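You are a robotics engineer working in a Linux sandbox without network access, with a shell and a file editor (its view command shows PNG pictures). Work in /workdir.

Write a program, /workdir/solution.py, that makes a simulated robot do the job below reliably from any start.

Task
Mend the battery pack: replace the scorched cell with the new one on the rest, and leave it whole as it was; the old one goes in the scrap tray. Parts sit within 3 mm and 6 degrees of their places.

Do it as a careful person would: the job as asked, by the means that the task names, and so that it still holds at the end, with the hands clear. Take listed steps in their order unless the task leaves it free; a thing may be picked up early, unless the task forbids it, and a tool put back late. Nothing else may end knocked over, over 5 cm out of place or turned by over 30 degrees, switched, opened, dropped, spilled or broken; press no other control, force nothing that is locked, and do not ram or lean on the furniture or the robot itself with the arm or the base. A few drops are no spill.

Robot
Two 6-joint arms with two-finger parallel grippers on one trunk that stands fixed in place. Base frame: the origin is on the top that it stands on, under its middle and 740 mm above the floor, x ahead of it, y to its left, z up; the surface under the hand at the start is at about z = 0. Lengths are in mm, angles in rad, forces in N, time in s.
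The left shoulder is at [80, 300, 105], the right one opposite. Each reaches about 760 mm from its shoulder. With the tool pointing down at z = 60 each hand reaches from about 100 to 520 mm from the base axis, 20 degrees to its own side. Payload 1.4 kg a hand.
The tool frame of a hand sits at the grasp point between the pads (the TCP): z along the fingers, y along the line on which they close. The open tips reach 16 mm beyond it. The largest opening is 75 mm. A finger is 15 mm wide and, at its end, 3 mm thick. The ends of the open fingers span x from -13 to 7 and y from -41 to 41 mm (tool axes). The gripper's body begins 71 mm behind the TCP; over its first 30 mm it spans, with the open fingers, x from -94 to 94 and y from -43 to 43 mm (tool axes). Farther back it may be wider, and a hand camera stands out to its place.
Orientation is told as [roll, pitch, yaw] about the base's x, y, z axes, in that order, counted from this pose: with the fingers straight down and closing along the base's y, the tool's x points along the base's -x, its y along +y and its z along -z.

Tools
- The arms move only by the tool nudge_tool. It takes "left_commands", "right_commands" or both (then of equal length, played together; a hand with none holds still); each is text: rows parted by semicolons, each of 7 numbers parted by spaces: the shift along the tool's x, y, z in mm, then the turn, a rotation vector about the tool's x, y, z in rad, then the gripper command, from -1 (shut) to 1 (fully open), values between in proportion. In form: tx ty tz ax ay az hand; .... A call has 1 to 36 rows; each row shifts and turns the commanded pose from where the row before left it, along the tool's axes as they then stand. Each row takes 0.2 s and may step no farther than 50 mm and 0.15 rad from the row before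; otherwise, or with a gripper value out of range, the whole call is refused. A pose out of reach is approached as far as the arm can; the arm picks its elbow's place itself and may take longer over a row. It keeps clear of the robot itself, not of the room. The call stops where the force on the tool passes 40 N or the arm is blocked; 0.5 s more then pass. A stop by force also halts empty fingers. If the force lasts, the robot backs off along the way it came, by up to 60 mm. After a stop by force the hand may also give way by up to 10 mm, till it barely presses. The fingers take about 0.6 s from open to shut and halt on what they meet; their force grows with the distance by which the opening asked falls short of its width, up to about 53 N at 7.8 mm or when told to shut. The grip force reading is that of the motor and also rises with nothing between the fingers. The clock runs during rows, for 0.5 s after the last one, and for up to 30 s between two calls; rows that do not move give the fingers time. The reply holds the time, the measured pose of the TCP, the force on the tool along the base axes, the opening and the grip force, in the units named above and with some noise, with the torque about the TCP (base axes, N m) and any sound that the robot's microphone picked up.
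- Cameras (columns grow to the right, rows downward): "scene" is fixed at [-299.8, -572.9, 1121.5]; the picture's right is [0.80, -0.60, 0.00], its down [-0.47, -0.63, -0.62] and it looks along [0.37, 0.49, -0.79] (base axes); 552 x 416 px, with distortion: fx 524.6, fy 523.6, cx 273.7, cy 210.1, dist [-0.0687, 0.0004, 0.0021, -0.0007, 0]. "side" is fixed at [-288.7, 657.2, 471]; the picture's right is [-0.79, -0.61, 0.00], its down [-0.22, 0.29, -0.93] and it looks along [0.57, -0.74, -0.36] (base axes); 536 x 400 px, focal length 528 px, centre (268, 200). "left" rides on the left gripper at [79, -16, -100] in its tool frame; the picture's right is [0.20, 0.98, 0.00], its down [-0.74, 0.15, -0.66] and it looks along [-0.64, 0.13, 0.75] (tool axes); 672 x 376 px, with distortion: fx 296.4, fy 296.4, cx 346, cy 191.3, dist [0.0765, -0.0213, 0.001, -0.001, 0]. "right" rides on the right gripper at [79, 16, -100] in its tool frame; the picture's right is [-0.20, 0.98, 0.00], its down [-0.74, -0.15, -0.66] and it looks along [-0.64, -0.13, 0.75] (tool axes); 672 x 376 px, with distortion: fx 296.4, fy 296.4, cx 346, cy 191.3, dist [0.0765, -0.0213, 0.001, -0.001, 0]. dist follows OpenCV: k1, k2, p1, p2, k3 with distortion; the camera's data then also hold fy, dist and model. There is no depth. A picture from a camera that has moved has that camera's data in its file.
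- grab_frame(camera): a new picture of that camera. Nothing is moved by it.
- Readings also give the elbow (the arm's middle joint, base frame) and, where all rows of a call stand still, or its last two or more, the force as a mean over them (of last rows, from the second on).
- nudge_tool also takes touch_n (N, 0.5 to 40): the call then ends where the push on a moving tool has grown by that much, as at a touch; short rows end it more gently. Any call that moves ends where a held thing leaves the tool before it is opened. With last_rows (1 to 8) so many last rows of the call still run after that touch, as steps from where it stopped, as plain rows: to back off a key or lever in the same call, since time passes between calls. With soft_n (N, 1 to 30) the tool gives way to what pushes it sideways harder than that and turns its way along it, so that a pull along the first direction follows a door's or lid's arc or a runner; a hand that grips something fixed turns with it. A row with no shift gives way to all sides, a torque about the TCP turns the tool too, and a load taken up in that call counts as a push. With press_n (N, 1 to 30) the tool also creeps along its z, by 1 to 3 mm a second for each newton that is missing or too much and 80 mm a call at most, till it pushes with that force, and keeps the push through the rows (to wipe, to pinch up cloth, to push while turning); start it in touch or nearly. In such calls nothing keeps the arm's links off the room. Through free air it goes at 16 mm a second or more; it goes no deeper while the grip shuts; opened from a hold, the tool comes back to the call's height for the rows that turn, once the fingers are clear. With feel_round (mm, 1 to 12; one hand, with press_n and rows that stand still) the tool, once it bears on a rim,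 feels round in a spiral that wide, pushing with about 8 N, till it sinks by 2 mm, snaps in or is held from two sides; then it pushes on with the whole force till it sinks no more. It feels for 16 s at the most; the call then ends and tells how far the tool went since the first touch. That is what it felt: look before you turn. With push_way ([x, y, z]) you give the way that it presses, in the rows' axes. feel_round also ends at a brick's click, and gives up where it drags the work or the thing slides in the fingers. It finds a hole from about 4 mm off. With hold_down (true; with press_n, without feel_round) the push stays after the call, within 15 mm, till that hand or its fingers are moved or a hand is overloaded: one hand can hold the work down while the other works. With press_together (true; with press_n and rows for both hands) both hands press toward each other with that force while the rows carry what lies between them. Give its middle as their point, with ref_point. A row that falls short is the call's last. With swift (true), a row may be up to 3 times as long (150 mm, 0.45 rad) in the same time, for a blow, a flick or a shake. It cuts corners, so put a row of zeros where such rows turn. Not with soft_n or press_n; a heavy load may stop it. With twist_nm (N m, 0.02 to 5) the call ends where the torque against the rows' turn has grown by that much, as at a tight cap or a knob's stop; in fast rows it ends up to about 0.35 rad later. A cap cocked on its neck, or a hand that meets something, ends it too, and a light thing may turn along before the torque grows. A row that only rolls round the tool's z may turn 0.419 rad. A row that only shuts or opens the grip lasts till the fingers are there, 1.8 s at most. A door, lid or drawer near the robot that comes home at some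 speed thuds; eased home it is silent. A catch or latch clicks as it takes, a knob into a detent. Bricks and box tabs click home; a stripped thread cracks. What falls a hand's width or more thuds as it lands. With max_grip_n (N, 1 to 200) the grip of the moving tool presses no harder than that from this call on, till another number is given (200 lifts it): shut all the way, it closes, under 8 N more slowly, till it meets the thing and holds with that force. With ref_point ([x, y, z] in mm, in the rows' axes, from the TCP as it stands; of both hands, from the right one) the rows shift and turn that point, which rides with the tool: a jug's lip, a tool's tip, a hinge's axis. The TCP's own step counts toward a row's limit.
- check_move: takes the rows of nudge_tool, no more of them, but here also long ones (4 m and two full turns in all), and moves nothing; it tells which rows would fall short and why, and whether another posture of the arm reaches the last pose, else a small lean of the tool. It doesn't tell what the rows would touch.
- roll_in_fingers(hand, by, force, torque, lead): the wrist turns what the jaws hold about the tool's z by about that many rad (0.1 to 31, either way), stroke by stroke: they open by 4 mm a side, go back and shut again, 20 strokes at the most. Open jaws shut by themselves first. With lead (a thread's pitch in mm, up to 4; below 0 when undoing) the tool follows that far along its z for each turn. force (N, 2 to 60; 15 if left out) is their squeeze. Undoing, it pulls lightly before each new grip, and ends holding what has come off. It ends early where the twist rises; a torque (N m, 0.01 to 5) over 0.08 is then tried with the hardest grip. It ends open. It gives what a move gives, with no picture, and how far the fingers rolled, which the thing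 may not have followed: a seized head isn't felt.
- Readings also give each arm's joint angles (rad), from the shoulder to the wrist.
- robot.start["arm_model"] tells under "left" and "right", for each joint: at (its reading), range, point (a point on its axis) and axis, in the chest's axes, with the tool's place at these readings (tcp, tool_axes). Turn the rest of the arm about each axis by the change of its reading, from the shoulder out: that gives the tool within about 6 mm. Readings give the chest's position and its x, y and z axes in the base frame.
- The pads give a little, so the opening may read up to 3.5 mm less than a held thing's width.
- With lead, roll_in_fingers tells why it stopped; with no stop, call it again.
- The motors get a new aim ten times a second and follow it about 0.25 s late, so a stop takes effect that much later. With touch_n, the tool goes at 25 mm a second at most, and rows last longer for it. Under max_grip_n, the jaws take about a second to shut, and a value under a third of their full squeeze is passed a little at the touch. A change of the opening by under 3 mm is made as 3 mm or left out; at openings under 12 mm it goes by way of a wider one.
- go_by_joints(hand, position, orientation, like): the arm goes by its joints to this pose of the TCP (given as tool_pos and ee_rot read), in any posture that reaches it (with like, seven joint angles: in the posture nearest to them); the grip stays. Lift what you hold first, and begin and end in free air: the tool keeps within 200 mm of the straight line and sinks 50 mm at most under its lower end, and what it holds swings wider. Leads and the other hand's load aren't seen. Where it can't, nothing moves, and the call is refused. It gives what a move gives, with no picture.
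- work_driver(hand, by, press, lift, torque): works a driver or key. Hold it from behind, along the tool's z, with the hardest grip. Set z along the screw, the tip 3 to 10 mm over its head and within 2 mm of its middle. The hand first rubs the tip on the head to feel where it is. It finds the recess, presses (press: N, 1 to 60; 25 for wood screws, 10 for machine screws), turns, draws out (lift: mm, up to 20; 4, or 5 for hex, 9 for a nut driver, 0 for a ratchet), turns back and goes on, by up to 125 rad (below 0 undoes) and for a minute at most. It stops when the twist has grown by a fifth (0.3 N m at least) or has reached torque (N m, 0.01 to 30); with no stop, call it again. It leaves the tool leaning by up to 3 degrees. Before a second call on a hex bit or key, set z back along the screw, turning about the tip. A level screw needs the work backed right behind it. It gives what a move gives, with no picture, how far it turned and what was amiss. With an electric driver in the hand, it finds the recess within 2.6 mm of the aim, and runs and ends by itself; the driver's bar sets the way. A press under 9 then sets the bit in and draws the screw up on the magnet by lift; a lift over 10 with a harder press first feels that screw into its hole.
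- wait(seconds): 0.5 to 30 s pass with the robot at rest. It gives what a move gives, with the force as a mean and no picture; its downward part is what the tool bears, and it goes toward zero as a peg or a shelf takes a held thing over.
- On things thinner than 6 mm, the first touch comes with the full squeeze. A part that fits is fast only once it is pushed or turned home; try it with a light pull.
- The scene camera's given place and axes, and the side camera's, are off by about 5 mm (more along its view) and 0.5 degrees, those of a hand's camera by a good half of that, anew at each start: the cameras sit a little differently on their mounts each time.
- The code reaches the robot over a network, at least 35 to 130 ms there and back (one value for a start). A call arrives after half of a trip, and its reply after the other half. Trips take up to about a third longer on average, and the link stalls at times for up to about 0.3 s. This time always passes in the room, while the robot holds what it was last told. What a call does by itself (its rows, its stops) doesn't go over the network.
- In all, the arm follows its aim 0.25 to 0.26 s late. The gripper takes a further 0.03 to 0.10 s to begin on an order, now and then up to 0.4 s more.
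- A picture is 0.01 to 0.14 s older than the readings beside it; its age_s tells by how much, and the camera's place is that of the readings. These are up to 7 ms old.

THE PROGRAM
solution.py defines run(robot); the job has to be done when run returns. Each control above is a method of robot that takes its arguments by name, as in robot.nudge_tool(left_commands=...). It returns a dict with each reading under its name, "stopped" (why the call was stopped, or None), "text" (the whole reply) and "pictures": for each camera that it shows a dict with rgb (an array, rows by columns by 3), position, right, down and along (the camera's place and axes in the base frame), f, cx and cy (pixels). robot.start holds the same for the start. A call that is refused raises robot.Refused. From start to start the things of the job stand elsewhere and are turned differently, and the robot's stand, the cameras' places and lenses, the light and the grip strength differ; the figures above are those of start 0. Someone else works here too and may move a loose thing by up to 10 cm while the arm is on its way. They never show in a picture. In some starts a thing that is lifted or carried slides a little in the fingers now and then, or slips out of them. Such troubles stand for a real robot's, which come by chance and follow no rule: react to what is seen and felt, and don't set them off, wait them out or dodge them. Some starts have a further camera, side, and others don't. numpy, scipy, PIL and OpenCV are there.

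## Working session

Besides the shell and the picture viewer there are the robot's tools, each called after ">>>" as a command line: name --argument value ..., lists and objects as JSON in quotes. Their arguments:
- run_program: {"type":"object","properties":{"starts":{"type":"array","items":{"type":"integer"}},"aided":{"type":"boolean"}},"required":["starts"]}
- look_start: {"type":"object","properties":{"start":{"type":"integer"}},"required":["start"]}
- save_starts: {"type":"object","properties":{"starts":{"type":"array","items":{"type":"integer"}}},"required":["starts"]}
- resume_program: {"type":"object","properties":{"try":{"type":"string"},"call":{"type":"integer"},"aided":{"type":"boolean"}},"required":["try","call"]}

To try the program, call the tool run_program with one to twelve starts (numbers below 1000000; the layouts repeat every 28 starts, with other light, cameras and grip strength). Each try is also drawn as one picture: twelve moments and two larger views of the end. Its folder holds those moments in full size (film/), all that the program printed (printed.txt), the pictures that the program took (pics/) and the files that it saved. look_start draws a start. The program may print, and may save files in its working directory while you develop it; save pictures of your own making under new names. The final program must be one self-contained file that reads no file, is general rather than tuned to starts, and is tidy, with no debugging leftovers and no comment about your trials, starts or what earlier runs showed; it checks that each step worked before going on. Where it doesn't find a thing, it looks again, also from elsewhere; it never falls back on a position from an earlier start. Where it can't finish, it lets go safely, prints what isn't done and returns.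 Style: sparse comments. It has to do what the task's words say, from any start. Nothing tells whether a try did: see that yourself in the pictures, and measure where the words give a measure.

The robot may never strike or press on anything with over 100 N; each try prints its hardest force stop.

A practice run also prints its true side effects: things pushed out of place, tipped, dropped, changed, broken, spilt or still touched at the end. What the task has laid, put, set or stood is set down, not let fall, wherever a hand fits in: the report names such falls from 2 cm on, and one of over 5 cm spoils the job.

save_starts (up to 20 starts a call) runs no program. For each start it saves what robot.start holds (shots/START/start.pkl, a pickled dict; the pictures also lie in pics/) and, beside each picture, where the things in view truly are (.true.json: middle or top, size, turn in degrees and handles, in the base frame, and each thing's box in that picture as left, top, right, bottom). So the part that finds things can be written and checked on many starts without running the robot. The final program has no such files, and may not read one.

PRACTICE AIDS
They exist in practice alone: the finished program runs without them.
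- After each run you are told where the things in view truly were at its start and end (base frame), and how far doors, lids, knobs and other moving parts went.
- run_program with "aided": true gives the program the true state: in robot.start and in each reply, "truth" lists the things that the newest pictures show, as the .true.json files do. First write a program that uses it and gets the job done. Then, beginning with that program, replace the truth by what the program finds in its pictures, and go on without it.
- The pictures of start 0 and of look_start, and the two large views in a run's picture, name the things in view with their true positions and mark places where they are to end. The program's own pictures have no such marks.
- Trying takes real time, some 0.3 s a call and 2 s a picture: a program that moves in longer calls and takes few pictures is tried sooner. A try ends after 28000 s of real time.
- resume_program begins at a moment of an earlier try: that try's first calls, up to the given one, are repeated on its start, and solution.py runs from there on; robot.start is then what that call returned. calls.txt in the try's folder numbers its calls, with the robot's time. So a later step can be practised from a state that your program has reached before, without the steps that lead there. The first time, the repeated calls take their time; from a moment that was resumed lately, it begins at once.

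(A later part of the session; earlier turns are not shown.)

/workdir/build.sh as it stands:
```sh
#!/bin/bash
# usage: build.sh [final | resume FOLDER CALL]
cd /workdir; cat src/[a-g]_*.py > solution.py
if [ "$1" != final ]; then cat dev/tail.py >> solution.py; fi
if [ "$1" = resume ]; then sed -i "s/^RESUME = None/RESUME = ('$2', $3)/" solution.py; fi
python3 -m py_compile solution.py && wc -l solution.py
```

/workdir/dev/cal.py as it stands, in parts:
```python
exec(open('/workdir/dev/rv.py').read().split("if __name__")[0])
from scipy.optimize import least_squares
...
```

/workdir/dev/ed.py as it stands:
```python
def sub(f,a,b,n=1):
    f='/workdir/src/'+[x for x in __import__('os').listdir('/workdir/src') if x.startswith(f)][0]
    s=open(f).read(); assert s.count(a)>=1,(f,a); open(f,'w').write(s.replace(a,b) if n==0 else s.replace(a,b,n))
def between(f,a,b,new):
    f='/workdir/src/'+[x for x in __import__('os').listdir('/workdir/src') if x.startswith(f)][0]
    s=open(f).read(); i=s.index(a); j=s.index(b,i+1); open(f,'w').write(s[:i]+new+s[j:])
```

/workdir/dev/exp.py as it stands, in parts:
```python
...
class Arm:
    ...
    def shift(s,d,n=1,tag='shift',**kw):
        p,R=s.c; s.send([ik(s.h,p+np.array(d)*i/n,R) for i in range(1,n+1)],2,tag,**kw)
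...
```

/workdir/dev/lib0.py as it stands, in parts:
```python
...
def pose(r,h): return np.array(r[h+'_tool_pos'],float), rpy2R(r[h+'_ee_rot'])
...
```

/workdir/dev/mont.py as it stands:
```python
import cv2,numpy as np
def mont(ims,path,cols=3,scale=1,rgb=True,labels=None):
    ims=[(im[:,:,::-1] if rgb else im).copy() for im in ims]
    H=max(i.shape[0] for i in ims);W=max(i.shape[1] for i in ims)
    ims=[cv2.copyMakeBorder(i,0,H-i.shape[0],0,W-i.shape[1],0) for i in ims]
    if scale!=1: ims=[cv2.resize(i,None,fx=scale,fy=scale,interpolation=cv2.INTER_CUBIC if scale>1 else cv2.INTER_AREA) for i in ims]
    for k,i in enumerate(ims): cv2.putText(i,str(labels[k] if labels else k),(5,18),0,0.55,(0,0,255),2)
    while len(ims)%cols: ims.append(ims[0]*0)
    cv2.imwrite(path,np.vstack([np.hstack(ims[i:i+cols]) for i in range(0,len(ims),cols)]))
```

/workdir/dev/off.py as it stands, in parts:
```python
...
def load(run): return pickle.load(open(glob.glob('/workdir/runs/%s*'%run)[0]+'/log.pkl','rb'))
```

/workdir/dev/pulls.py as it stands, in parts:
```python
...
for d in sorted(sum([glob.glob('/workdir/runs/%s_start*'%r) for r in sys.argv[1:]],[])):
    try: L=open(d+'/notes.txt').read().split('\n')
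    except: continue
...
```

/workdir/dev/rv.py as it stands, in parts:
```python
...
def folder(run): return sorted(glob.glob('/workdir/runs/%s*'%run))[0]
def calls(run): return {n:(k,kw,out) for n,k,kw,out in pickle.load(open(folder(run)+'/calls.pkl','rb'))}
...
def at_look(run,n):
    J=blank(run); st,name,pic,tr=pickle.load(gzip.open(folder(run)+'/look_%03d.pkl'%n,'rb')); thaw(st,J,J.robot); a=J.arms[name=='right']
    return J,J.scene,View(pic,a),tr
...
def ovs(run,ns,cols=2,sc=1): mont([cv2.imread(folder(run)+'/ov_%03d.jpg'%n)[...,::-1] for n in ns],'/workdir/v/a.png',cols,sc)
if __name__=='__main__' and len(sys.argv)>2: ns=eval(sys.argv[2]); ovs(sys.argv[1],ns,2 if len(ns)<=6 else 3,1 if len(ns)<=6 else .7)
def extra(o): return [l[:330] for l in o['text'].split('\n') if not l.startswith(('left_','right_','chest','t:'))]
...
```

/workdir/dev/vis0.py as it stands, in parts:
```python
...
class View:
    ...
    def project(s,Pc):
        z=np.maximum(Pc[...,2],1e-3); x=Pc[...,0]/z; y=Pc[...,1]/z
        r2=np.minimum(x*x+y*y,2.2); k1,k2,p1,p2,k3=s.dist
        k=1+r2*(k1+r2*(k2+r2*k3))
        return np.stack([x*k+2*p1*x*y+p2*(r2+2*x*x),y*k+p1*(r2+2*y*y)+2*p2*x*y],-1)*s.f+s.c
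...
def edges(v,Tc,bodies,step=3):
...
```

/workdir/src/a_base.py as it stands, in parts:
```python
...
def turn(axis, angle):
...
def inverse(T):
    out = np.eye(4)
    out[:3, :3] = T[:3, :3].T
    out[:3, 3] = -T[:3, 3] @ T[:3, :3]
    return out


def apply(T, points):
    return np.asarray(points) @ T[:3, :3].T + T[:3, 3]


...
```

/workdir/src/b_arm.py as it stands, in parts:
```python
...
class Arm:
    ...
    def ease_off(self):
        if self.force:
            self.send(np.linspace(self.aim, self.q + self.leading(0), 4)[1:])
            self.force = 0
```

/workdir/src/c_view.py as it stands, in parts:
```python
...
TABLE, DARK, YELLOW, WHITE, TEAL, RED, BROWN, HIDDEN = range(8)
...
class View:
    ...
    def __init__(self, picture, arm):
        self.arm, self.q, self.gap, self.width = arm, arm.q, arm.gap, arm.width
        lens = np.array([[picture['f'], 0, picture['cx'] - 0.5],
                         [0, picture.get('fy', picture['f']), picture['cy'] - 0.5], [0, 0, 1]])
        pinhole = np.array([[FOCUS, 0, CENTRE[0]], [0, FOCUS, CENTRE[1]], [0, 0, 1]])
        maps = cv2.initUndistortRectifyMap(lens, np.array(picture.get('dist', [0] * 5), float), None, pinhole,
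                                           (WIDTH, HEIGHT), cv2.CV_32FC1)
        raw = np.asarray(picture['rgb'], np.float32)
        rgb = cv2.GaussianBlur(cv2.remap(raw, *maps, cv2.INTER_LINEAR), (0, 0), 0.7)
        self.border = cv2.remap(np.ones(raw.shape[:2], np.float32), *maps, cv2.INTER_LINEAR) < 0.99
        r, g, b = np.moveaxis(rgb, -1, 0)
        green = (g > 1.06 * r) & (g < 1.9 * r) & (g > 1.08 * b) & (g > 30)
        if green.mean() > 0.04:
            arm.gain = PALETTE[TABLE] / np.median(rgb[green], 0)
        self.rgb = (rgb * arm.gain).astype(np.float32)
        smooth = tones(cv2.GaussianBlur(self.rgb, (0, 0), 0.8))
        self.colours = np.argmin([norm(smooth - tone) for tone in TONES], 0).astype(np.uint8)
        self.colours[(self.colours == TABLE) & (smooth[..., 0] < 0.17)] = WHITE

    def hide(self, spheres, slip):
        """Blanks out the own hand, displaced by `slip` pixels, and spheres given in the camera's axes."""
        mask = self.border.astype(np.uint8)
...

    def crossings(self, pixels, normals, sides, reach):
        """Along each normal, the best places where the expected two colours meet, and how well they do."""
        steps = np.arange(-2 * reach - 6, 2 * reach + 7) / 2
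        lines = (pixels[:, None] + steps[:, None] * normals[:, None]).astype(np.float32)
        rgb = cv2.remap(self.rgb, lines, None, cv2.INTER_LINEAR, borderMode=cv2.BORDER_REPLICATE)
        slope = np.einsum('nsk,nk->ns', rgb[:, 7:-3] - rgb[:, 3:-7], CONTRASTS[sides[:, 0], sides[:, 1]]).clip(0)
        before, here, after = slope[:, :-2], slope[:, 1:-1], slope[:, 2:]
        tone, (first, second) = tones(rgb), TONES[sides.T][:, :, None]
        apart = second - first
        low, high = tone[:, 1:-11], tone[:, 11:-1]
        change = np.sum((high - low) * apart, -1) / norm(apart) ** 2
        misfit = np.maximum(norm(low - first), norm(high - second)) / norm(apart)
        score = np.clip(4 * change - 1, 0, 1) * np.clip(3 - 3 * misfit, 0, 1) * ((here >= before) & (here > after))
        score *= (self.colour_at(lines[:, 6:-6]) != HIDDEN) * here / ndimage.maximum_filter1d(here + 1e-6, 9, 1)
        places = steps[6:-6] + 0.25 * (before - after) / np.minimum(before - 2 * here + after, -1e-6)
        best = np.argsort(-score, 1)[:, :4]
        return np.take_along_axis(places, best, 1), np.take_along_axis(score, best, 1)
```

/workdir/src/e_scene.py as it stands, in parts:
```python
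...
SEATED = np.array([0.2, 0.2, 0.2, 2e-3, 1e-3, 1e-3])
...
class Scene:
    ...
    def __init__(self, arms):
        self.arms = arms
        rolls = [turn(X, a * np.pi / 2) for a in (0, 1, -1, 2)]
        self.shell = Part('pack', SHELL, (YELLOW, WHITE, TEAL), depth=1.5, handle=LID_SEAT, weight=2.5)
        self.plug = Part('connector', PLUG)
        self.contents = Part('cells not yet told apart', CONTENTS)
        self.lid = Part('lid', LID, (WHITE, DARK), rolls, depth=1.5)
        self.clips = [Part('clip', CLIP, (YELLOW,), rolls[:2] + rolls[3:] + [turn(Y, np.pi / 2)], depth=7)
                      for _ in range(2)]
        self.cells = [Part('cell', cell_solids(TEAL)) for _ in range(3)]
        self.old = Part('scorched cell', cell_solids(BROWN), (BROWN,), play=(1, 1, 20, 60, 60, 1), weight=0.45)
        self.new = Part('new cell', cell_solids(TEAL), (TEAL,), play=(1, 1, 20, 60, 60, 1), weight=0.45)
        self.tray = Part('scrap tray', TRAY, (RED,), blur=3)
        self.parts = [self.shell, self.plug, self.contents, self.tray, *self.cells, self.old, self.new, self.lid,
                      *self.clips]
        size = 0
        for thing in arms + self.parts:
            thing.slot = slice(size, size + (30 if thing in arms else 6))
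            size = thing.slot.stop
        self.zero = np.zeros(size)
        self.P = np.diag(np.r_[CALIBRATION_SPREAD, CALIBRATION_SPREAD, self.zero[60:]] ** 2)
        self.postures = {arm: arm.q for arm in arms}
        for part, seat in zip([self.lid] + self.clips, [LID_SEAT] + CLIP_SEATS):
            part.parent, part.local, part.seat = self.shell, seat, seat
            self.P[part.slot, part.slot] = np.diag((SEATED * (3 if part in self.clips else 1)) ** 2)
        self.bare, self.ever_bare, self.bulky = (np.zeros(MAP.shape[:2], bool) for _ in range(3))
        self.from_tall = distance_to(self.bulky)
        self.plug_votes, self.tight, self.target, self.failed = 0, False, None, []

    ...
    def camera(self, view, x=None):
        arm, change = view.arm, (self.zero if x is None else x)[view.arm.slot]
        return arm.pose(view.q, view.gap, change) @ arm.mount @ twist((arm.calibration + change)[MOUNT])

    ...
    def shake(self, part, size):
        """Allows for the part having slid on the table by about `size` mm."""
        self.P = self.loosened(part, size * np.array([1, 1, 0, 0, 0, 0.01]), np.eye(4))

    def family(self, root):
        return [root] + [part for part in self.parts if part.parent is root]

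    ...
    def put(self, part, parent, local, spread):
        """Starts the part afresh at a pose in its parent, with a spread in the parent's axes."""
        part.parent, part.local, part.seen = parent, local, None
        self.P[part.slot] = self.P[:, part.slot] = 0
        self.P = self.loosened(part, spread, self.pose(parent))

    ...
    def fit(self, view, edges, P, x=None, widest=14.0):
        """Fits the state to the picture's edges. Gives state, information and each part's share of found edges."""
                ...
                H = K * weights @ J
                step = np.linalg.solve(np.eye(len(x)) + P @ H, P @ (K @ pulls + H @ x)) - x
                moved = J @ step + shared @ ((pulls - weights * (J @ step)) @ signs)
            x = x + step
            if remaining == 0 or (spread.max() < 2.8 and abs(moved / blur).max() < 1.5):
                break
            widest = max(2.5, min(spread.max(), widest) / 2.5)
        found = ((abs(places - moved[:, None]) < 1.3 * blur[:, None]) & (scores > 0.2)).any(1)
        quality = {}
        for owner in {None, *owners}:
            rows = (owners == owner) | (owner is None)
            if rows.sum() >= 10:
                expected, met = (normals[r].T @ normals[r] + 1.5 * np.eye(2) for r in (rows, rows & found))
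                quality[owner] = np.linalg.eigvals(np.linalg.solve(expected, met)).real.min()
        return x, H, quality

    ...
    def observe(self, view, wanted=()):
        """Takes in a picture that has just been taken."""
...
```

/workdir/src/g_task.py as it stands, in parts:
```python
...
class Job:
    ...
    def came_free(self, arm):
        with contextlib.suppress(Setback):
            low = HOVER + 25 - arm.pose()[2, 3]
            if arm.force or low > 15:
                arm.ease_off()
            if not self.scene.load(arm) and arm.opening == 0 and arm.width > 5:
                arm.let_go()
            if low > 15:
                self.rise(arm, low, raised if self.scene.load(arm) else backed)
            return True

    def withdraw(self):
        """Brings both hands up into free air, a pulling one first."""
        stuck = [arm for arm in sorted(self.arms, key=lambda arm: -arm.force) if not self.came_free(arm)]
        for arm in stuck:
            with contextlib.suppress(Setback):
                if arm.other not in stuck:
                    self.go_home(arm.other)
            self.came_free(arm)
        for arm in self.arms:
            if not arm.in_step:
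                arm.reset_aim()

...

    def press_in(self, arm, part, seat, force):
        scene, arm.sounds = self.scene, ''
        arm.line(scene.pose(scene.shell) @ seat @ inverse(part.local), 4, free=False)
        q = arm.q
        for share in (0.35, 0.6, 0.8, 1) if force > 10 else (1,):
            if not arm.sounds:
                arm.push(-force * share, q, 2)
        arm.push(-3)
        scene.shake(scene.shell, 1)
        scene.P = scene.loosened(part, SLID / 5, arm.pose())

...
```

```bash
cd /workdir; cat > /tmp/e.py <<'E'
exec(open('/workdir/dev/ed.py').read())
sub('g', """        stuck = [arm for arm in sorted(self.arms, key=lambda arm: -arm.force) if not self.came_free(arm)]
""", """        order = sorted(self.arms, key=lambda arm: -arm.force)
        for arm in order:
            with contextlib.suppress(Setback):
                arm.ease_off()
        stuck = [arm for arm in order if not self.came_free(arm)]
""")
sub('g', """            if arm.force or low > 15:
                arm.ease_off()
""", "")
E
python3 /tmp/e.py; grep -n "def came_free" -A10 src/g_task.py; python3 - <<'E'
import cv2,numpy as np
ims=[cv2.imread('/workdir/runs/035_start11/ov_%03d.jpg'%n)[:360] for n in (164,166)]
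cv2.imwrite('/workdir/v/a.png',np.hstack(ims))
E
```

```text
178:    def came_free(self, arm):
179-        with contextlib.suppress(Setback):
180-            low = HOVER + 25 - arm.pose()[2, 3]
181-            if not self.scene.load(arm) and arm.opening == 0 and arm.width > 5:
182-                arm.let_go()
183-            if low > 15:
184-                self.rise(arm, low, raised if self.scene.load(arm) else backed)
185-            return True
186-
187-    def withdraw(self):
188-        """Brings both hands up into free air, a pulling one first."""
```

View /workdir/v/a.png

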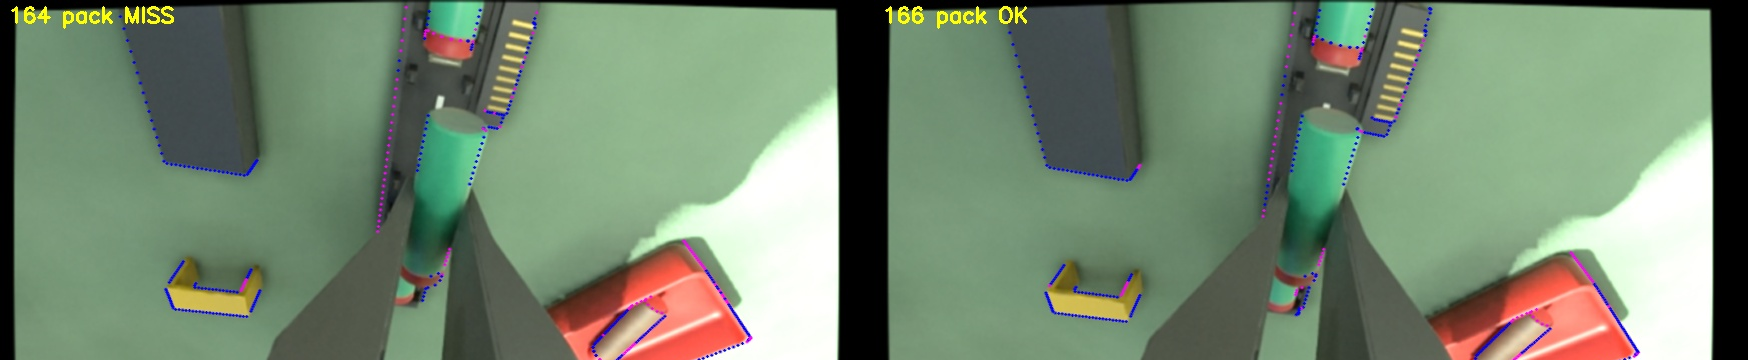

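```bash
cd /workdir; cat > /tmp/t.py <<'E'
exec(open('/workdir/dev/rv.py').read().replace("__main__","x"))
import re
for run in ('035_start11','035_start12','035_start6','035_start7'):
    L=open(folder(run)+'/notes.txt').read().split('\n'); i=[k for k,l in enumerate(L) if 'STEP put in the new' in l][0]; j=[k for k,l in enumerate(L) if 'lower' in l and 'new cell' in l][0]
    for n in [int(l.split()[0]) for l in L[i:j] if ' look ' in l and ' pack ' in l[:30]][:3]:
        J,S,v,tr=at_look(run,n); S.observe(v,[S.shell]); S.shake(S.shell,0.5)
        x,H,q=S.fit(v,lambda x:S.edges(v,S.family(S.shell),x),S.P)
        o,p,nn,sd=S.edges(v,S.family(S.shell),x); pl,sc=v.crossings(project(p),nn,sd,5)
        loc=apply(inverse(S.pose(S.shell,x))@S.camera(v,x),p); out=[]
        for s in (-1,1):
            r=(o==S.shell)&(loc[:,1]*s>16.9)&(abs(loc[:,0])<147)
            if r.sum()>4:
                sg=np.where(sd[r,0]==TABLE,-1,1); out.append('n%d off %.1f score %.2f'%(r.sum(),np.median(pl[r,0]*sg),np.median(sc[r,0])))
        print(run[-7:],n,'q %.2f'%q.get(None,0),{k.name[:4]:round(float(w),2) for k,w in q.items() if k},out)
E
python3 /tmp/t.py 2>&1 | head -14
```

```text
start11 164 q 0.48 {'conn': 0.69, 'cell': 0.69, 'pack': 0.22} ['n29 off 3.6 score 0.00']
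start11 166 q 0.61 {'cell': 0.76, 'pack': 0.51, 'conn': 0.73} ['n26 off 2.7 score 0.10', 'n5 off 0.3 score 1.00']
start11 168 q 0.61 {'conn': 0.7, 'pack': 0.64, 'cell': 0.78} ['n23 off 1.0 score 0.63', 'n19 off 0.5 score 1.00']
start12 190 q 0.56 {'pack': 0.6, 'conn': 0.65, 'cell': 0.49} ['n34 off 0.9 score 0.61', 'n17 off 0.5 score 1.00']
start12 192 q 0.63 {'pack': 0.61, 'conn': 0.71, 'cell': 0.54} ['n30 off 1.0 score 0.18', 'n27 off 0.4 score 1.00']
start12 194 q 0.61 {'cell': 0.39, 'pack': 0.61, 'conn': 0.82} ['n26 off 0.0 score 0.02', 'n45 off 0.5 score 1.00']
_start6 165 q 0.78 {'conn': 0.68, 'cell': 0.85, 'pack': 0.84} ['n6 off 0.3 score 1.00', 'n29 off 0.5 score 0.96']
_start6 167 q 0.74 {'cell': 0.86, 'conn': 0.64, 'pack': 0.79} ['n14 off 0.4 score 1.00', 'n26 off 0.4 score 1.00']
_start7 173 q 0.88 {'conn': 0.87, 'pack': 0.85, 'cell': 1.0} ['n13 off 0.4 score 1.00', 'n21 off 0.2 score 1.00']
_start7 175 q 0.83 {'pack': 0.83, 'conn': 0.81, 'cell': 0.91} ['n29 off 0.2 score 1.00', 'n17 off 0.6 score 1.00']
```

```bash
cd /workdir; cat > /tmp/t.py <<'E'
exec(open('/workdir/dev/rv.py').read().replace("__main__","x"))
for run,n in (('035_start11',166),('035_start12',194)):
    J,S,v,tr=at_look(run,n); S.observe(v,[S.shell])
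    o,p,nn,sd=S.edges(v,S.family(S.shell),S.zero); loc=apply(inverse(S.pose(S.shell))@S.camera(v),p)
    r=(o==S.shell)&(loc[:,1]<-16.9)&(abs(loc[:,0])<147); sg=np.where(sd[r,0]==TABLE,-1,1)
    L=(project(p[r])[:,None]+np.arange(-6,10,1.5)[:,None]*(nn[r]*sg[:,None])[:,None]).astype(np.float32)
    print(np.median(cv2.remap(v.rgb,L,None,1),0).T.round().astype(int), 'z',np.unique(loc[r,2].round()), 'eye',(inverse(S.pose(S.shell))@S.camera(v))[:3,3].round())
E
python3 /tmp/t.py
```

```text
[[31 36 42 41 38 34 36 42 47 52 56]
 [35 40 48 48 49 49 55 62 70 76 83]
 [31 36 43 43 41 38 40 45 50 56 60]] z [6.] eye [-42. -17. 165.]
[[30 37 39 38 36 33 34 35 37 40 42]
 [32 40 42 43 44 46 48 51 55 57 60]
 [28 36 39 38 36 34 34 37 39 42 44]] z [6.] eye [130. -15. 132.]
```

```bash
cd /workdir; cat > /tmp/e.py <<'E'
exec(open('/workdir/dev/ed.py').read())
sub('c', """        self.colours[(self.colours == TABLE) & (smooth[..., 0] < 0.17)] = WHITE
""", """        self.colours[(self.colours == TABLE) & (smooth[..., 0] < 0.17)] = WHITE
        shadow = np.uint8((self.rgb[..., 1] < 80) & (smooth[..., 0] > 0.2))
        self.shadow = cv2.dilate(cv2.erode(shadow, np.ones((3, 3), np.uint8)), np.ones((7, 7), np.uint8))
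""")
sub('c', """    def crossings(""", """    def in_shadow(self, pixels):
        return cv2.remap(self.shadow, pixels[None].astype(np.float32), None, cv2.INTER_NEAREST)[0] > 0

    def crossings(""")
sub('e', """        quality = {}
        for owner in {None, *owners}:
            rows = (owners == owner) | (owner is None)
""", """        quality, telling = {}, found | (pairs != 8 * TABLE + DARK) | ~view.in_shadow(project(points))
        for owner in {None, *owners}:
            rows = ((owners == owner) | (owner is None)) & telling
""")
E
python3 /tmp/e.py; cat > /tmp/t.py <<'E'
exec(open('/workdir/dev/rv.py').read().replace("__main__","x"))
for run,ns in (('035_start11',(164,166,168)),('035_start12',(190,192,194)),('035_start10',(126,129,131,134))):
    for n in ns:
        J,S,v,tr=at_look(run,n)
        if '10' in run: S.put(S.contents,S.shell,shift(),SEATED)
        S.observe(v,[S.shell]); S.shake(S.shell,0.5)
        print(n,'%.2f'%S.fit(v,lambda x:S.edges(v,S.family(S.shell),x),S.P)[2].get(None,0),end='; ')
E
python3 /tmp/t.py 2>&1 | head; ./build.sh
```

```text
164 0.72; 166 0.77; 168 0.71; 190 0.76; 192 0.81; 194 0.76; 126 0.70; 129 0.64; 131 0.64; 134 0.69; 1988 solution.py
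```

>>> run_program --starts '[5,10,14,15,16,17,18,19]' --aided true

```text
start 5: the program ran to its end; ended at 740 s after 377 calls; force stops 0; side effects: none; picture: runs/036_start5/film.png
truly, at the start (base frame, mm): battery shell middle [377.0, 227.0, 8.0], turned -178.0 degrees; cell middle [561.0, 416.0, 9.0], turned -73.0 degrees; battery lid middle [377.0, 233.0, 15.0], turned -178.0 degrees; lid clip middle [481.0, 236.0, 15.0], turned -178.0 degrees; lid clip middle [273.0, 230.0, 15.0], turned -178.0 degrees; scrap tray top [218.0, 37.0, 4.0], turned -98.0 degrees; rest middle [516.0, 346.0, 7.0], turned -135.0 degrees; leaflet middle [509.0, 11.0, 133.0], turned -133.0 degrees; scrap tray middle [218.0, 37.0, 14.0], turned -98.0 degrees; orange keycap middle [674.0, 559.0, 12.0], turned -135.0 degrees; red keycap middle [633.0, 600.0, 12.0], turned -135.0 degrees
truly, at the end (base frame, mm): battery shell middle [376.0, 226.0, 8.0], turned -178.0 degrees; cell middle [341.0, 232.0, 12.0], turned -179.0 degrees; battery lid middle [376.0, 233.0, 15.0], turned -178.0 degrees; lid clip middle [480.0, 235.0, 15.0], turned 1.0 degrees; lid clip middle [272.0, 230.0, 15.0], turned -178.0 degrees; scorched cell middle [217.0, 35.0, 13.0], turned -98.0 degrees; scrap tray top [218.0, 37.0, 4.0], turned -98.0 degrees
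Could not take off a clip this time: the clip sits too tight.
Could not put in the new cell this time: the fingers did not get round the new cell.
The pack is mended.

start 10: the program ran to its end; ended at 776 s after 418 calls; force stops 0; side effects: none; picture: runs/036_start10/film.png
truly, at the start (base frame, mm): battery shell middle [308.0, -137.0, 8.0], turned -119.0 degrees; cell middle [324.0, 131.0, 9.0], turned -133.0 degrees; battery lid middle [302.0, -134.0, 15.0], turned -119.0 degrees; lid clip middle [352.0, -43.0, 15.0], turned -119.0 degrees; lid clip middle [252.0, -225.0, 15.0], turned -119.0 degrees; scrap tray top [325.0, -386.0, 4.0], turned -90.0 degrees; scrap tray middle [325.0, -386.0, 14.0], turned -90.0 degrees; orange keycap middle [331.0, 422.0, 12.0], turned -90.0 degrees; thumb nut middle [390.0, 480.0, 12.0], turned 0.0 degrees; switch plate middle [450.0, 480.0, 16.0], turned -90.0 degrees; keycap board middle [365.0, 480.0, 7.0], turned -90.0 degrees; purple keycap middle [331.0, 480.0, 12.0], turned -90.0 degrees; leaflet middle [584.0, -147.0, 133.0], turned -81.0 degrees; rest middle [226.0, 154.0, 7.0], turned -124.0 degrees; keypad case middle [350.0, 720.0, 15.0], turned -90.0 degrees
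truly, at the end (base frame, mm): battery shell middle [307.0, -136.0, 8.0], turned -119.0 degrees; cell middle [284.0, -163.0, 12.0], turned -119.0 degrees; battery lid middle [301.0, -133.0, 15.0], turned -119.0 degrees; lid clip middle [352.0, -41.0, 15.0], turned -119.0 degrees; lid clip middle [251.0, -224.0, 15.0], turned -119.0 degrees; scorched cell middle [336.0, -389.0, 13.0], turned -89.0 degrees; scrap tray top [325.0, -386.0, 4.0], turned -90.0 degrees
Could not put on the lid this time: the lid did not go on.
Could not put on the lid this time: the lid did not go on.
Could not put on the lid this time: the lid did not go on.
Could not put on the lid this time: the lid did not go on.
Could not put on the lid this time: the lid did not go on.
Could not put on the lid this time: the lid did not go on.
Could not put on the lid this time: the lid did not go on.
The pack is mended.

start 14: the program ran to its end; ended at 914 s after 507 calls; force stops 0; side effects: none; picture: runs/036_start14/film.png
truly, at the start (base frame, mm): battery shell middle [280.0, -103.0, 8.0], turned -13.0 degrees; cell middle [150.0, 136.0, 9.0], turned 162.0 degrees; battery lid middle [278.0, -110.0, 15.0], turned -13.0 degrees; lid clip middle [177.0, -86.0, 15.0], turned -13.0 degrees; lid clip middle [380.0, -133.0, 15.0], turned -13.0 degrees; scrap tray top [473.0, -271.0, 4.0], turned -24.0 degrees; scrap tray middle [473.0, -271.0, 14.0], turned -24.0 degrees; leaflet middle [454.0, 53.0, 133.0], turned -42.0 degrees; rest middle [78.0, 92.0, 7.0], turned -45.0 degrees
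truly, at the end (base frame, mm): battery shell middle [280.0, -104.0, 8.0], turned -14.0 degrees; cell middle [312.0, -118.0, 12.0], turned -14.0 degrees; battery lid middle [279.0, -111.0, 15.0], turned -13.0 degrees; lid clip middle [177.0, -86.0, 15.0], turned -13.0 degrees; lid clip middle [379.0, -135.0, 15.0], turned -14.0 degrees; scorched cell middle [473.0, -269.0, 13.0], turned 96.0 degrees; scrap tray top [473.0, -271.0, 4.0], turned -24.0 degrees
Could not take out the scorched cell this time: the fingers did not get round the scorched cell.
Could not take out the scorched cell this time: the fingers did not get round the scorched cell.
Could not take out the scorched cell this time: the fingers did not get round the scorched cell.
Could not take out the scorched cell this time: the fingers did not get round the scorched cell.
Could not take out the scorched cell this time: the fingers did not get round the scorched cell.
Could not put on the lid this time: the lid did not go on.
Could not put on the lid this time: the lid did not go on.
Could not put on the lid this time: the lid did not go on.
Could not put on the lid this time: the lid did not go on.
Could not put on the lid this time: the lid did not go on.
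The pack is mended.

start 15: the program ran to its end; ended at 576 s after 287 calls; force stops 0; side effects: none; picture: runs/036_start15/film.png
truly, at the start (base frame, mm): battery shell middle [276.0, -232.0, 8.0], turned -114.0 degrees; cell middle [279.0, -13.0, 9.0], turned 153.0 degrees; battery lid middle [270.0, -229.0, 15.0], turned -114.0 degrees; lid clip middle [312.0, -134.0, 15.0], turned -114.0 degrees; lid clip middle [228.0, -324.0, 15.0], turned -114.0 degrees; scrap tray top [354.0, -490.0, 4.0], turned -106.0 degrees; thumb nut middle [390.0, 380.0, 12.0], turned 0.0 degrees; switch plate middle [450.0, 380.0, 16.0], turned -90.0 degrees; keycap board middle [365.0, 380.0, 7.0], turned -90.0 degrees; purple keycap middle [331.0, 380.0, 12.0], turned -90.0 degrees; leaflet middle [548.0, -220.0, 133.0], turned -89.0 degrees; green keycap middle [331.0, 438.0, 12.0], turned -90.0 degrees; scrap tray middle [354.0, -490.0, 14.0], turned -106.0 degrees; rest middle [370.0, 60.0, 7.0], turned -90.0 degrees; keypad case middle [350.0, 620.0, 15.0], turned -90.0 degrees; leaflet middle [634.0, 620.0, 133.0], turned -90.0 degrees
truly, at the end (base frame, mm): battery shell middle [276.0, -233.0, 8.0], turned -114.0 degrees; cell middle [255.0, -262.0, 12.0], turned -114.0 degrees; battery lid middle [270.0, -230.0, 15.0], turned -114.0 degrees; lid clip middle [312.0, -135.0, 15.0], turned -115.0 degrees; lid clip middle [227.0, -325.0, 15.0], turned -115.0 degrees; scorched cell middle [355.0, -491.0, 13.0], turned -136.0 degrees; scrap tray top [353.0, -490.0, 4.0], turned -106.0 degrees
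The pack is mended.

start 16: the program ran to its end; ended at 741 s after 390 calls; force stops 0; side effects: none; picture: runs/036_start16/film.png
truly, at the start (base frame, mm): battery shell middle [430.0, -180.0, 8.0], turned -113.0 degrees; cell middle [296.0, -38.0, 9.0], turned 8.0 degrees; battery lid middle [424.0, -178.0, 15.0], turned -113.0 degrees; lid clip middle [466.0, -82.0, 15.0], turned -113.0 degrees; lid clip middle [383.0, -273.0, 15.0], turned -113.0 degrees; scrap tray top [211.0, -339.0, 4.0], turned 111.0 degrees; orange keycap middle [331.0, 322.0, 12.0], turned -90.0 degrees; thumb nut middle [390.0, 380.0, 12.0], turned 0.0 degrees; switch plate middle [450.0, 380.0, 16.0], turned -90.0 degrees; keycap board middle [365.0, 380.0, 7.0], turned -90.0 degrees; purple keycap middle [331.0, 380.0, 12.0], turned -90.0 degrees; red keycap middle [273.0, 322.0, 12.0], turned -90.0 degrees; blue keycap middle [273.0, 380.0, 12.0], turned -90.0 degrees; green keycap middle [331.0, 438.0, 12.0], turned -90.0 degrees; yellow keycap middle [273.0, 438.0, 12.0], turned -90.0 degrees; scrap tray middle [211.0, -339.0, 14.0], turned 111.0 degrees
truly, at the end (base frame, mm): battery shell middle [428.0, -181.0, 8.0], turned -113.0 degrees; cell middle [409.0, -210.0, 12.0], turned -113.0 degrees; battery lid middle [423.0, -178.0, 15.0], turned -113.0 degrees; lid clip middle [463.0, -83.0, 15.0], turned -113.0 degrees; lid clip middle [382.0, -274.0, 15.0], turned -113.0 degrees; scorched cell middle [207.0, -339.0, 13.0], turned -100.0 degrees; scrap tray top [211.0, -339.0, 4.0], turned 111.0 degrees; red keycap middle [273.0, 322.0, 12.0], turned -90.0 degrees; blue keycap middle [273.0, 380.0, 12.0], turned -90.0 degrees; orange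 keycap middle [331.0, 322.0, 12.0], turned -90.0 degrees; scrap tray middle [211.0, -339.0, 14.0], turned 111.0 degrees; purple keycap middle [331.0, 380.0, 12.0], turned -90.0 degrees
Could not take out the scorched cell this time: the pack is not where it was.
Could not take out the scorched cell this time: the pack is not where it was.
Could not take out the scorched cell this time: the fingers did not get round the scorched cell.
Could not put on a clip this time: the clip has to be reached another way.
Could not put on a clip this time: the left arm came too near the rest of the robot.
Could not put on a clip this time: the left arm came too near the rest of the robot.
The pack is mended.

start 17: the program ran to its end; ended at 639 s after 314 calls; force stops 0; side effects: none; picture: runs/036_start17/film.png
truly, at the start (base frame, mm): battery shell middle [282.0, -156.0, 8.0], turned -94.0 degrees; cell middle [305.0, 143.0, 9.0], turned -160.0 degrees; battery lid middle [276.0, -155.0, 15.0], turned -94.0 degrees; lid clip middle [283.0, -52.0, 15.0], turned -94.0 degrees; lid clip middle [268.0, -259.0, 15.0], turned -94.0 degrees; scrap tray top [286.0, -439.0, 4.0], turned -115.0 degrees; orange keycap middle [331.0, 322.0, 12.0], turned -90.0 degrees; thumb nut middle [390.0, 380.0, 12.0], turned 0.0 degrees; switch plate middle [450.0, 380.0, 16.0], turned -90.0 degrees; keycap board middle [365.0, 380.0, 7.0], turned -90.0 degrees; purple keycap middle [331.0, 380.0, 12.0], turned -90.0 degrees; leaflet middle [588.0, -308.0, 133.0], turned -104.0 degrees; blue keycap middle [273.0, 380.0, 12.0], turned -90.0 degrees; green keycap middle [331.0, 438.0, 12.0], turned -90.0 degrees; scrap tray middle [286.0, -439.0, 14.0], turned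 -115.0 degrees; rest middle [370.0, 60.0, 7.0], turned -90.0 degrees
truly, at the end (base frame, mm): battery shell middle [282.0, -156.0, 8.0], turned -94.0 degrees; battery lid middle [275.0, -155.0, 15.0], turned -94.0 degrees; lid clip middle [283.0, -52.0, 15.0], turned -94.0 degrees; lid clip middle [267.0, -259.0, 15.0], turned -94.0 degrees; scorched cell middle [290.0, -441.0, 13.0], turned -145.0 degrees; scrap tray top [286.0, -439.0, 4.0], turned -115.0 degrees; red keycap middle [273.0, 322.0, 12.0], turned -90.0 degrees; blue keycap middle [273.0, 380.0, 12.0], turned -90.0 degrees; orange keycap middle [331.0, 322.0, 12.0], turned -90.0 degrees
Could not lay the scorched cell in the tray this time: the scrap tray has to be reached another way.
Could not put in the new cell this time: the new cell is not where it was.
Could not put in the new cell this time: the new cell is not home.
The pack is mended.

start 18: the program ran to its end; ended at 535 s after 290 calls; force stops 0; side effects: none; picture: runs/036_start18/film.png
truly, at the start (base frame, mm): battery shell middle [332.0, -132.0, 8.0], turned -143.0 degrees; cell middle [426.0, 155.0, 9.0], turned -25.0 degrees; battery lid middle [328.0, -127.0, 15.0], turned -143.0 degrees; lid clip middle [411.0, -64.0, 15.0], turned -143.0 degrees; lid clip middle [245.0, -189.0, 15.0], turned -143.0 degrees; scrap tray top [353.0, -374.0, 4.0], turned 31.0 degrees; thumb nut middle [390.0, 380.0, 12.0], turned 0.0 degrees; switch plate middle [450.0, 380.0, 16.0], turned -90.0 degrees; keycap board middle [365.0, 380.0, 7.0], turned -90.0 degrees; scrap tray middle [353.0, -374.0, 14.0], turned 31.0 degrees; purple keycap middle [331.0, 380.0, 12.0], turned -90.0 degrees; green keycap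 middle [331.0, 438.0, 12.0], turned -90.0 degrees; yellow keycap middle [273.0, 438.0, 12.0], turned -90.0 degrees; leaflet middle [634.0, -190.0, 133.0], turned -90.0 degrees; rest middle [370.0, 60.0, 7.0], turned -90.0 degrees; keypad case middle [350.0, 620.0, 15.0], turned -90.0 degrees
truly, at the end (base frame, mm): battery shell middle [330.0, -131.0, 8.0], turned -143.0 degrees; cell middle [299.0, -146.0, 12.0], turned -143.0 degrees; battery lid middle [327.0, -125.0, 15.0], turned -143.0 degrees; lid clip middle [410.0, -64.0, 15.0], turned -144.0 degrees; lid clip middle [243.0, -188.0, 15.0], turned -144.0 degrees; scorched cell middle [357.0, -376.0, 13.0], turned -120.0 degrees; scrap tray top [360.0, -375.0, 4.0], turned 30.0 degrees; red keycap middle [273.0, 322.0, 12.0], turned -90.0 degrees; blue keycap middle [273.0, 380.0, 12.0], turned -90.0 degrees; orange keycap middle [331.0, 322.0, 12.0], turned -90.0 degrees
The pack is mended.

start 19: the program ran to its end; ended at 677 s after 354 calls; force stops 0; side effects: none; picture: runs/036_start19/film.png
truly, at the start (base frame, mm): battery shell middle [307.0, 163.0, 8.0], turned -79.0 degrees; cell middle [358.0, 389.0, 9.0], turned 51.0 degrees; battery lid middle [300.0, 162.0, 15.0], turned -79.0 degrees; lid clip middle [282.0, 264.0, 15.0], turned -79.0 degrees; lid clip middle [319.0, 59.0, 15.0], turned -79.0 degrees; scrap tray top [172.0, 12.0, 4.0], turned -155.0 degrees; rest middle [516.0, 346.0, 7.0], turned -135.0 degrees; scrap tray middle [172.0, 12.0, 14.0], turned -155.0 degrees; leaflet middle [545.0, 10.0, 133.0], turned -134.0 degrees; red keycap middle [633.0, 600.0, 12.0], turned -135.0 degrees
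truly, at the end (base frame, mm): battery shell middle [187.0, -83.0, 8.0], turned 23.0 degrees; cell middle [94.0, -129.0, 12.0], turned 23.0 degrees; cell middle [158.0, -102.0, 12.0], turned 23.0 degrees; cell middle [222.0, -75.0, 12.0], turned 22.0 degrees; cell middle [285.0, -49.0, 12.0], turned 23.0 degrees; battery lid middle [304.0, 251.0, 9.0], turned 0.0 degrees; lid clip middle [229.0, -188.0, 13.0], turned 23.0 degrees; lid clip middle [285.0, 150.0, 13.0], turned 45.0 degrees
Could not take off a clip this time: the right arm came too near the rest of the robot.
Could not put on the lid this time: the lid did not go on.
Could not put on the lid this time: the lid did not go on.
Could not put on the lid this time: the lid did not go on.
Could not put on the lid this time: the lid did not go on.
Could not put on the lid this time: the lid did not go on.
Could not put on the lid this time: the lid did not go on.
Could not put on the lid this time: the lid did not go on.
Could not put on the lid this time: the lid did not go on.
Not done: put on the lid, and all that follows.
```

```bash
cd /workdir; cat > dev/lid.py <<'E'
exec(open('/workdir/dev/rv.py').read().replace("__main__","x"))
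def tp(tr,name):
    t=[t for t in tr or [] if t['name']==name and 'centre' in t]; return t[0] if t else None
if __name__!='y':
  for run in sys.argv[1:]:
    C=calls(run); L=open(folder(run)+'/notes.txt').read().split('\n'); print(run)
    for i,l in enumerate(L):
        if ' lower ' in l and ' lid ' in l:
            rest=L[i:i+16]; n1=int([r for r in rest if 'press_in' in r][0].split()[0]); mis=[r for r in rest if 'misfit' in r][0]; n2=int(mis.split()[0]); out=[]
            for n in (n1-1,n1,n2):
                tr=C[n][2].get('truth'); a,b=tp(tr,'battery lid'),tp(tr,'battery shell')
                if a and b:
                    d=(turn(Z,-np.radians(b['yaw']))[:3,:3]@(np.array(a['centre'])-b['centre']))+[0,6.6,0]
                    out.append('(%.1f %.1f z%.1f a%.1f t%s)'%(d[0],d[1],a['centre'][2],(a['yaw']-b['yaw']+90)%180-90,a.get('tilt')))
            st=[r for r in rest if 'settle' in r][0].split('settle')[1]
            print(' ',n1,l.split()[3][0],*out,'est',' '.join(mis.split('misfit')[1].split()),' '.join(st.split()))
E
python3 dev/lid.py 036_start10 036_start14 036_start19 036_start15 036_start18 2>&1 | head -40; python3 - <<'E'
import pickle
C=pickle.load(open('/workdir/runs/036_start19/calls.pkl','rb'))
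print([t for t in C[250][3]['truth'] if 'battery' in t['name']])
E
```

```text
036_start10
  226 r (0.7 -2.6 z34.0 a0.0 t2) (0.7 0.2 z23.0 a0.0 t0) (0.0 0.9 z18.0 a0.0 t0) est [-0.3 -1.2 0.8 -0.3 -0.6 3. ] True [-0.2 -0.1 0.2] [-0.4 0.1 0. ]
  245 r (1.4 -3.3 z35.0 a0.0 t2) (0.7 -1.2 z24.0 a0.0 t0) (0.0 -0.5 z24.0 a0.0 t0) est [-0.2 1.8 6.7 -0.2 0.4 7.7] False [0.5 0.7 0.8] [-0.2 -0.1 0.4]
  257 r (0.0 -0.5 z34.0 a0.0 t2) (-0.7 1.7 z24.0 a0.0 t0) (-0.7 0.2 z18.0 a0.0 t0) est [ 0.3 -0.8 0.5 0.3 -1.1 3. ] True [ 0.2 -0.2 0.5] [-0.1 0. 0. ]
  269 r (0.7 -4.0 z34.0 a0.0 t2) (0.0 -0.5 z23.0 a0.0 t1) (-0.7 0.2 z18.0 a0.0 t1) est [ 1. -0.4 0.8 0.9 0.3 2.5] True [-0.2 0.2 -0.1] [-0.1 0.3 -0. ]
  288 r (-1.4 -1.9 z34.0 a0.0 t1) (-0.7 1.7 z23.0 a0.0 t1) (-0.7 0.2 z18.0 a0.0 t1) est [ 1.9 -0.9 1. 1.9 -0.7 2.3] False [ 0.6 -0.3 0.6] [-0.2 -0.3 -0. ]
  303 r (1.4 -1.9 z34.0 a0.0 t1) (-0.7 0.2 z22.0 a0.0 t1) (-0.7 0.2 z18.0 a0.0 t1) est [ 0.2 -0.2 0.5 0.2 -0.1 2.7] True [0.1 0.1 0.2] [0.2 0.1 0.1]
  316 r (0.7 -2.6 z34.0 a0.0 t1) (0.7 0.2 z21.0 a0.0 t1) (0.7 0.2 z18.0 a0.0 t1) est [ 1.1 -0.4 0.3 1.1 -0.3 2.9] True [-0.4 0.2 -0.1] [ 0. -0.1 0. ]
  331 r (1.4 -3.3 z34.0 a0.0 t1) (0.0 -0.5 z20.0 a0.0 t1) (0.0 -0.5 z18.0 a0.0 t1) est [0.9 0.6 1.1 0.9 0.5 2. ] True [-0.1 0.1 -0.2] [ 0.1 0.1 -0. ]
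036_start14
  329 r (1.1 -3.6 z33.0 a1.0 t2) (0.4 -0.1 z19.0 a0.0 t1) (0.4 -0.1 z18.0 a0.0 t1) est [ 1.1 0.1 2.9 1.1 -0. 2. ] True [-0.2 -0.3 0.2] [ 0. -0. -0.]
  343 r (0.2 -3.2 z34.0 a0.0 t2) (-0.5 0.3 z20.0 a0.0 t1) (-0.1 1.2 z18.0 a0.0 t1) est [ 0.3 1.2 2.7 0.3 -0.3 1.2] True [ 0.2 -0.1 -0.3] [-0. 0.1 0. ]
  355 r (-0.4 -1.9 z34.0 a0.0 t1) (-0.5 0.3 z21.0 a0.0 t1) (-0.1 1.2 z18.0 a0.0 t1) est [ 0.3 0.9 2.6 0.3 -0.3 0.8] True [ 0.1 -0.4 0. ] [-0.1 -0. 0. ]
  369 r (0.7 -4.6 z34.0 a0.0 t1) (0.0 -1.0 z23.0 a0.0 t2) (0.0 -1.0 z20.0 a1.0 t2) est [-1.2 -2.3 8.8 -1.3 -1.8 -1.2] True [ 0.1 0.2 -0.2] [-0.1 -0.1 -0.1]
  387 r (1.5 -2.7 z34.0 a0.0 t1) (-0.1 1.2 z19.0 a0.0 t3) (0.8 0.8 z18.0 a0.0 t2) est [-0.5 -0.2 3. -0.5 0.3 -0.1] True [ 0.3 0. -0.1] [0.2 0. 0. ]
  403 r (-0.8 -2.9 z34.0 a0.0 t1) (-0.5 0.3 z20.0 a0.0 t2) (-0.9 -0.6 z18.0 a0.0 t2) est [-0.2 0.7 1.6 -0.2 -0.1 1.6] True [0.1 0. 0.2] [-0.1 0.1 -0. ]
036_start19
  227 l (-2.1 -3.4 z33.0 a0.0 t3) (-1.7 -2.5 z29.0 a0.0 t2) (-0.4 -1.9 z24.0 a-1.0 t1) est [-1.5 -1.6 9.6 -1.5 -3.6 8.9] True [ 0.3 -0.1 -0.8] [ 0.2 0.1 -0. ]
  246 l (1.1 -3.6 z33.0 a0.0 t1) (1.3 -0.5 z21.0 a0.0 t2) (0.4 -0.1 z19.0 a0.0 t1) est [-0.3 0.9 4.6 -0.4 -1.1 0.9] True [ 0.2 -0.1 -0.1] [-0.2 0.1 -0. ]
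  260 l (-0.4 -1.9 z34.0 a0.0 t1) (-0.5 0.3 z21.0 a0.0 t1) (-0.5 0.3 z18.0 a0.0 t1) est [-1.3 1.3 1.1 -1.3 -0.3 3.3] True [-0.1 0.1 -0.3] [ 0.2 -0.2 0. ]
  275 l (-0.2 -4.2 z34.0 a0.0 t1) (0.6 -2.3 z24.0 a0.0 t1) (0.6 -2.3 z24.0 a0.0 t1) est [-0.9 -3.1 7.9 -0.9 -2.1 9.1] True [-0.1 -0.1 -0.1] [-0. -0.3 -0.1]
  294 l (0.7 -4.6 z34.0 a-1.0 t1) (0.9 -1.4 z24.0 a-1.0 t0) (0.0 -1.0 z20.0 a-1.0 t2) est [-1.2 -0.7 -0.2 -1.3 -2. 8.9] False [-0. -0.9 0.3] [ 0.4 -0.1 0.1]
  311 l (-0.8 -2.9 z33.0 a0.0 t1) (-0.5 0.3 z19.0 a0.0 t1) (-0.5 0.3 z18.0 a0.0 t1) est [-1.3 1.1 0.9 -1.3 -0.1 3.2] True [-0.4 -0.1 -0.1] [ 0. -0.2 0. ]
  328 l (0.2 -3.2 z34.0 a0.0 t1) (0.4 -0.1 z19.0 a0.0 t1) (0.8 0.8 z18.0 a0.0 t1) est [-0.6 1.1 1.2 -0.6 -0.1 3. ] True [-0.2 0.1 0.2] [ 0.2 -0.3 0.1]
  340 l (0.2 -3.2 z33.0 a-1.0 t1) (0.8 0.8 z18.0 a0.0 t2) (0.8 0.8 z18.0 a0.0 t1) est [-0.4 1.2 1.3 -0.4 0. 2.8] True [ 0.2 -0.2 -0.4] [ 0. -0.1 -0. ]
036_start15
  194 r (-2.3 1.1 z33.0 a-1.0 t2) (0.0 -1.0 z20.0 a0.0 t1) (0.0 -1.0 z15.0 a0.0 t0) est [ 0.8 -0.3 -0.2 0.8 -0.7 -0.4] True [-0.2 -0. -0. ] [-0.4 0.1 -0.1]
036_start18
  200 l (2.1 -0.4 z33.0 a0.0 t1) (1.1 -1.4 z24.0 a0.0 t0) (0.1 -0.4 z15.0 a0.0 t0) est [-0.4 -0. -0.4 -0.4 0. -0.1] True [-0. 0.1 0.2] [ 0.2 -0.1 -0.1]
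[{'name': 'battery shell', 'centre': [187.0, -83.0, 8.0], 'size': [296.0, 47.0, 16.0], 'yaw': 23.0, 'tilt': 0, 'foot_top_z': [0.0, 16.0]}, {'name': 'battery lid', 'centre': [190.0, -89.0, 19.0], 'size': [296.0, 34.0, 19.0], 'yaw': 23.0, 'tilt': 1, 'foot_top_z': [6.0, 31.0]}]
```

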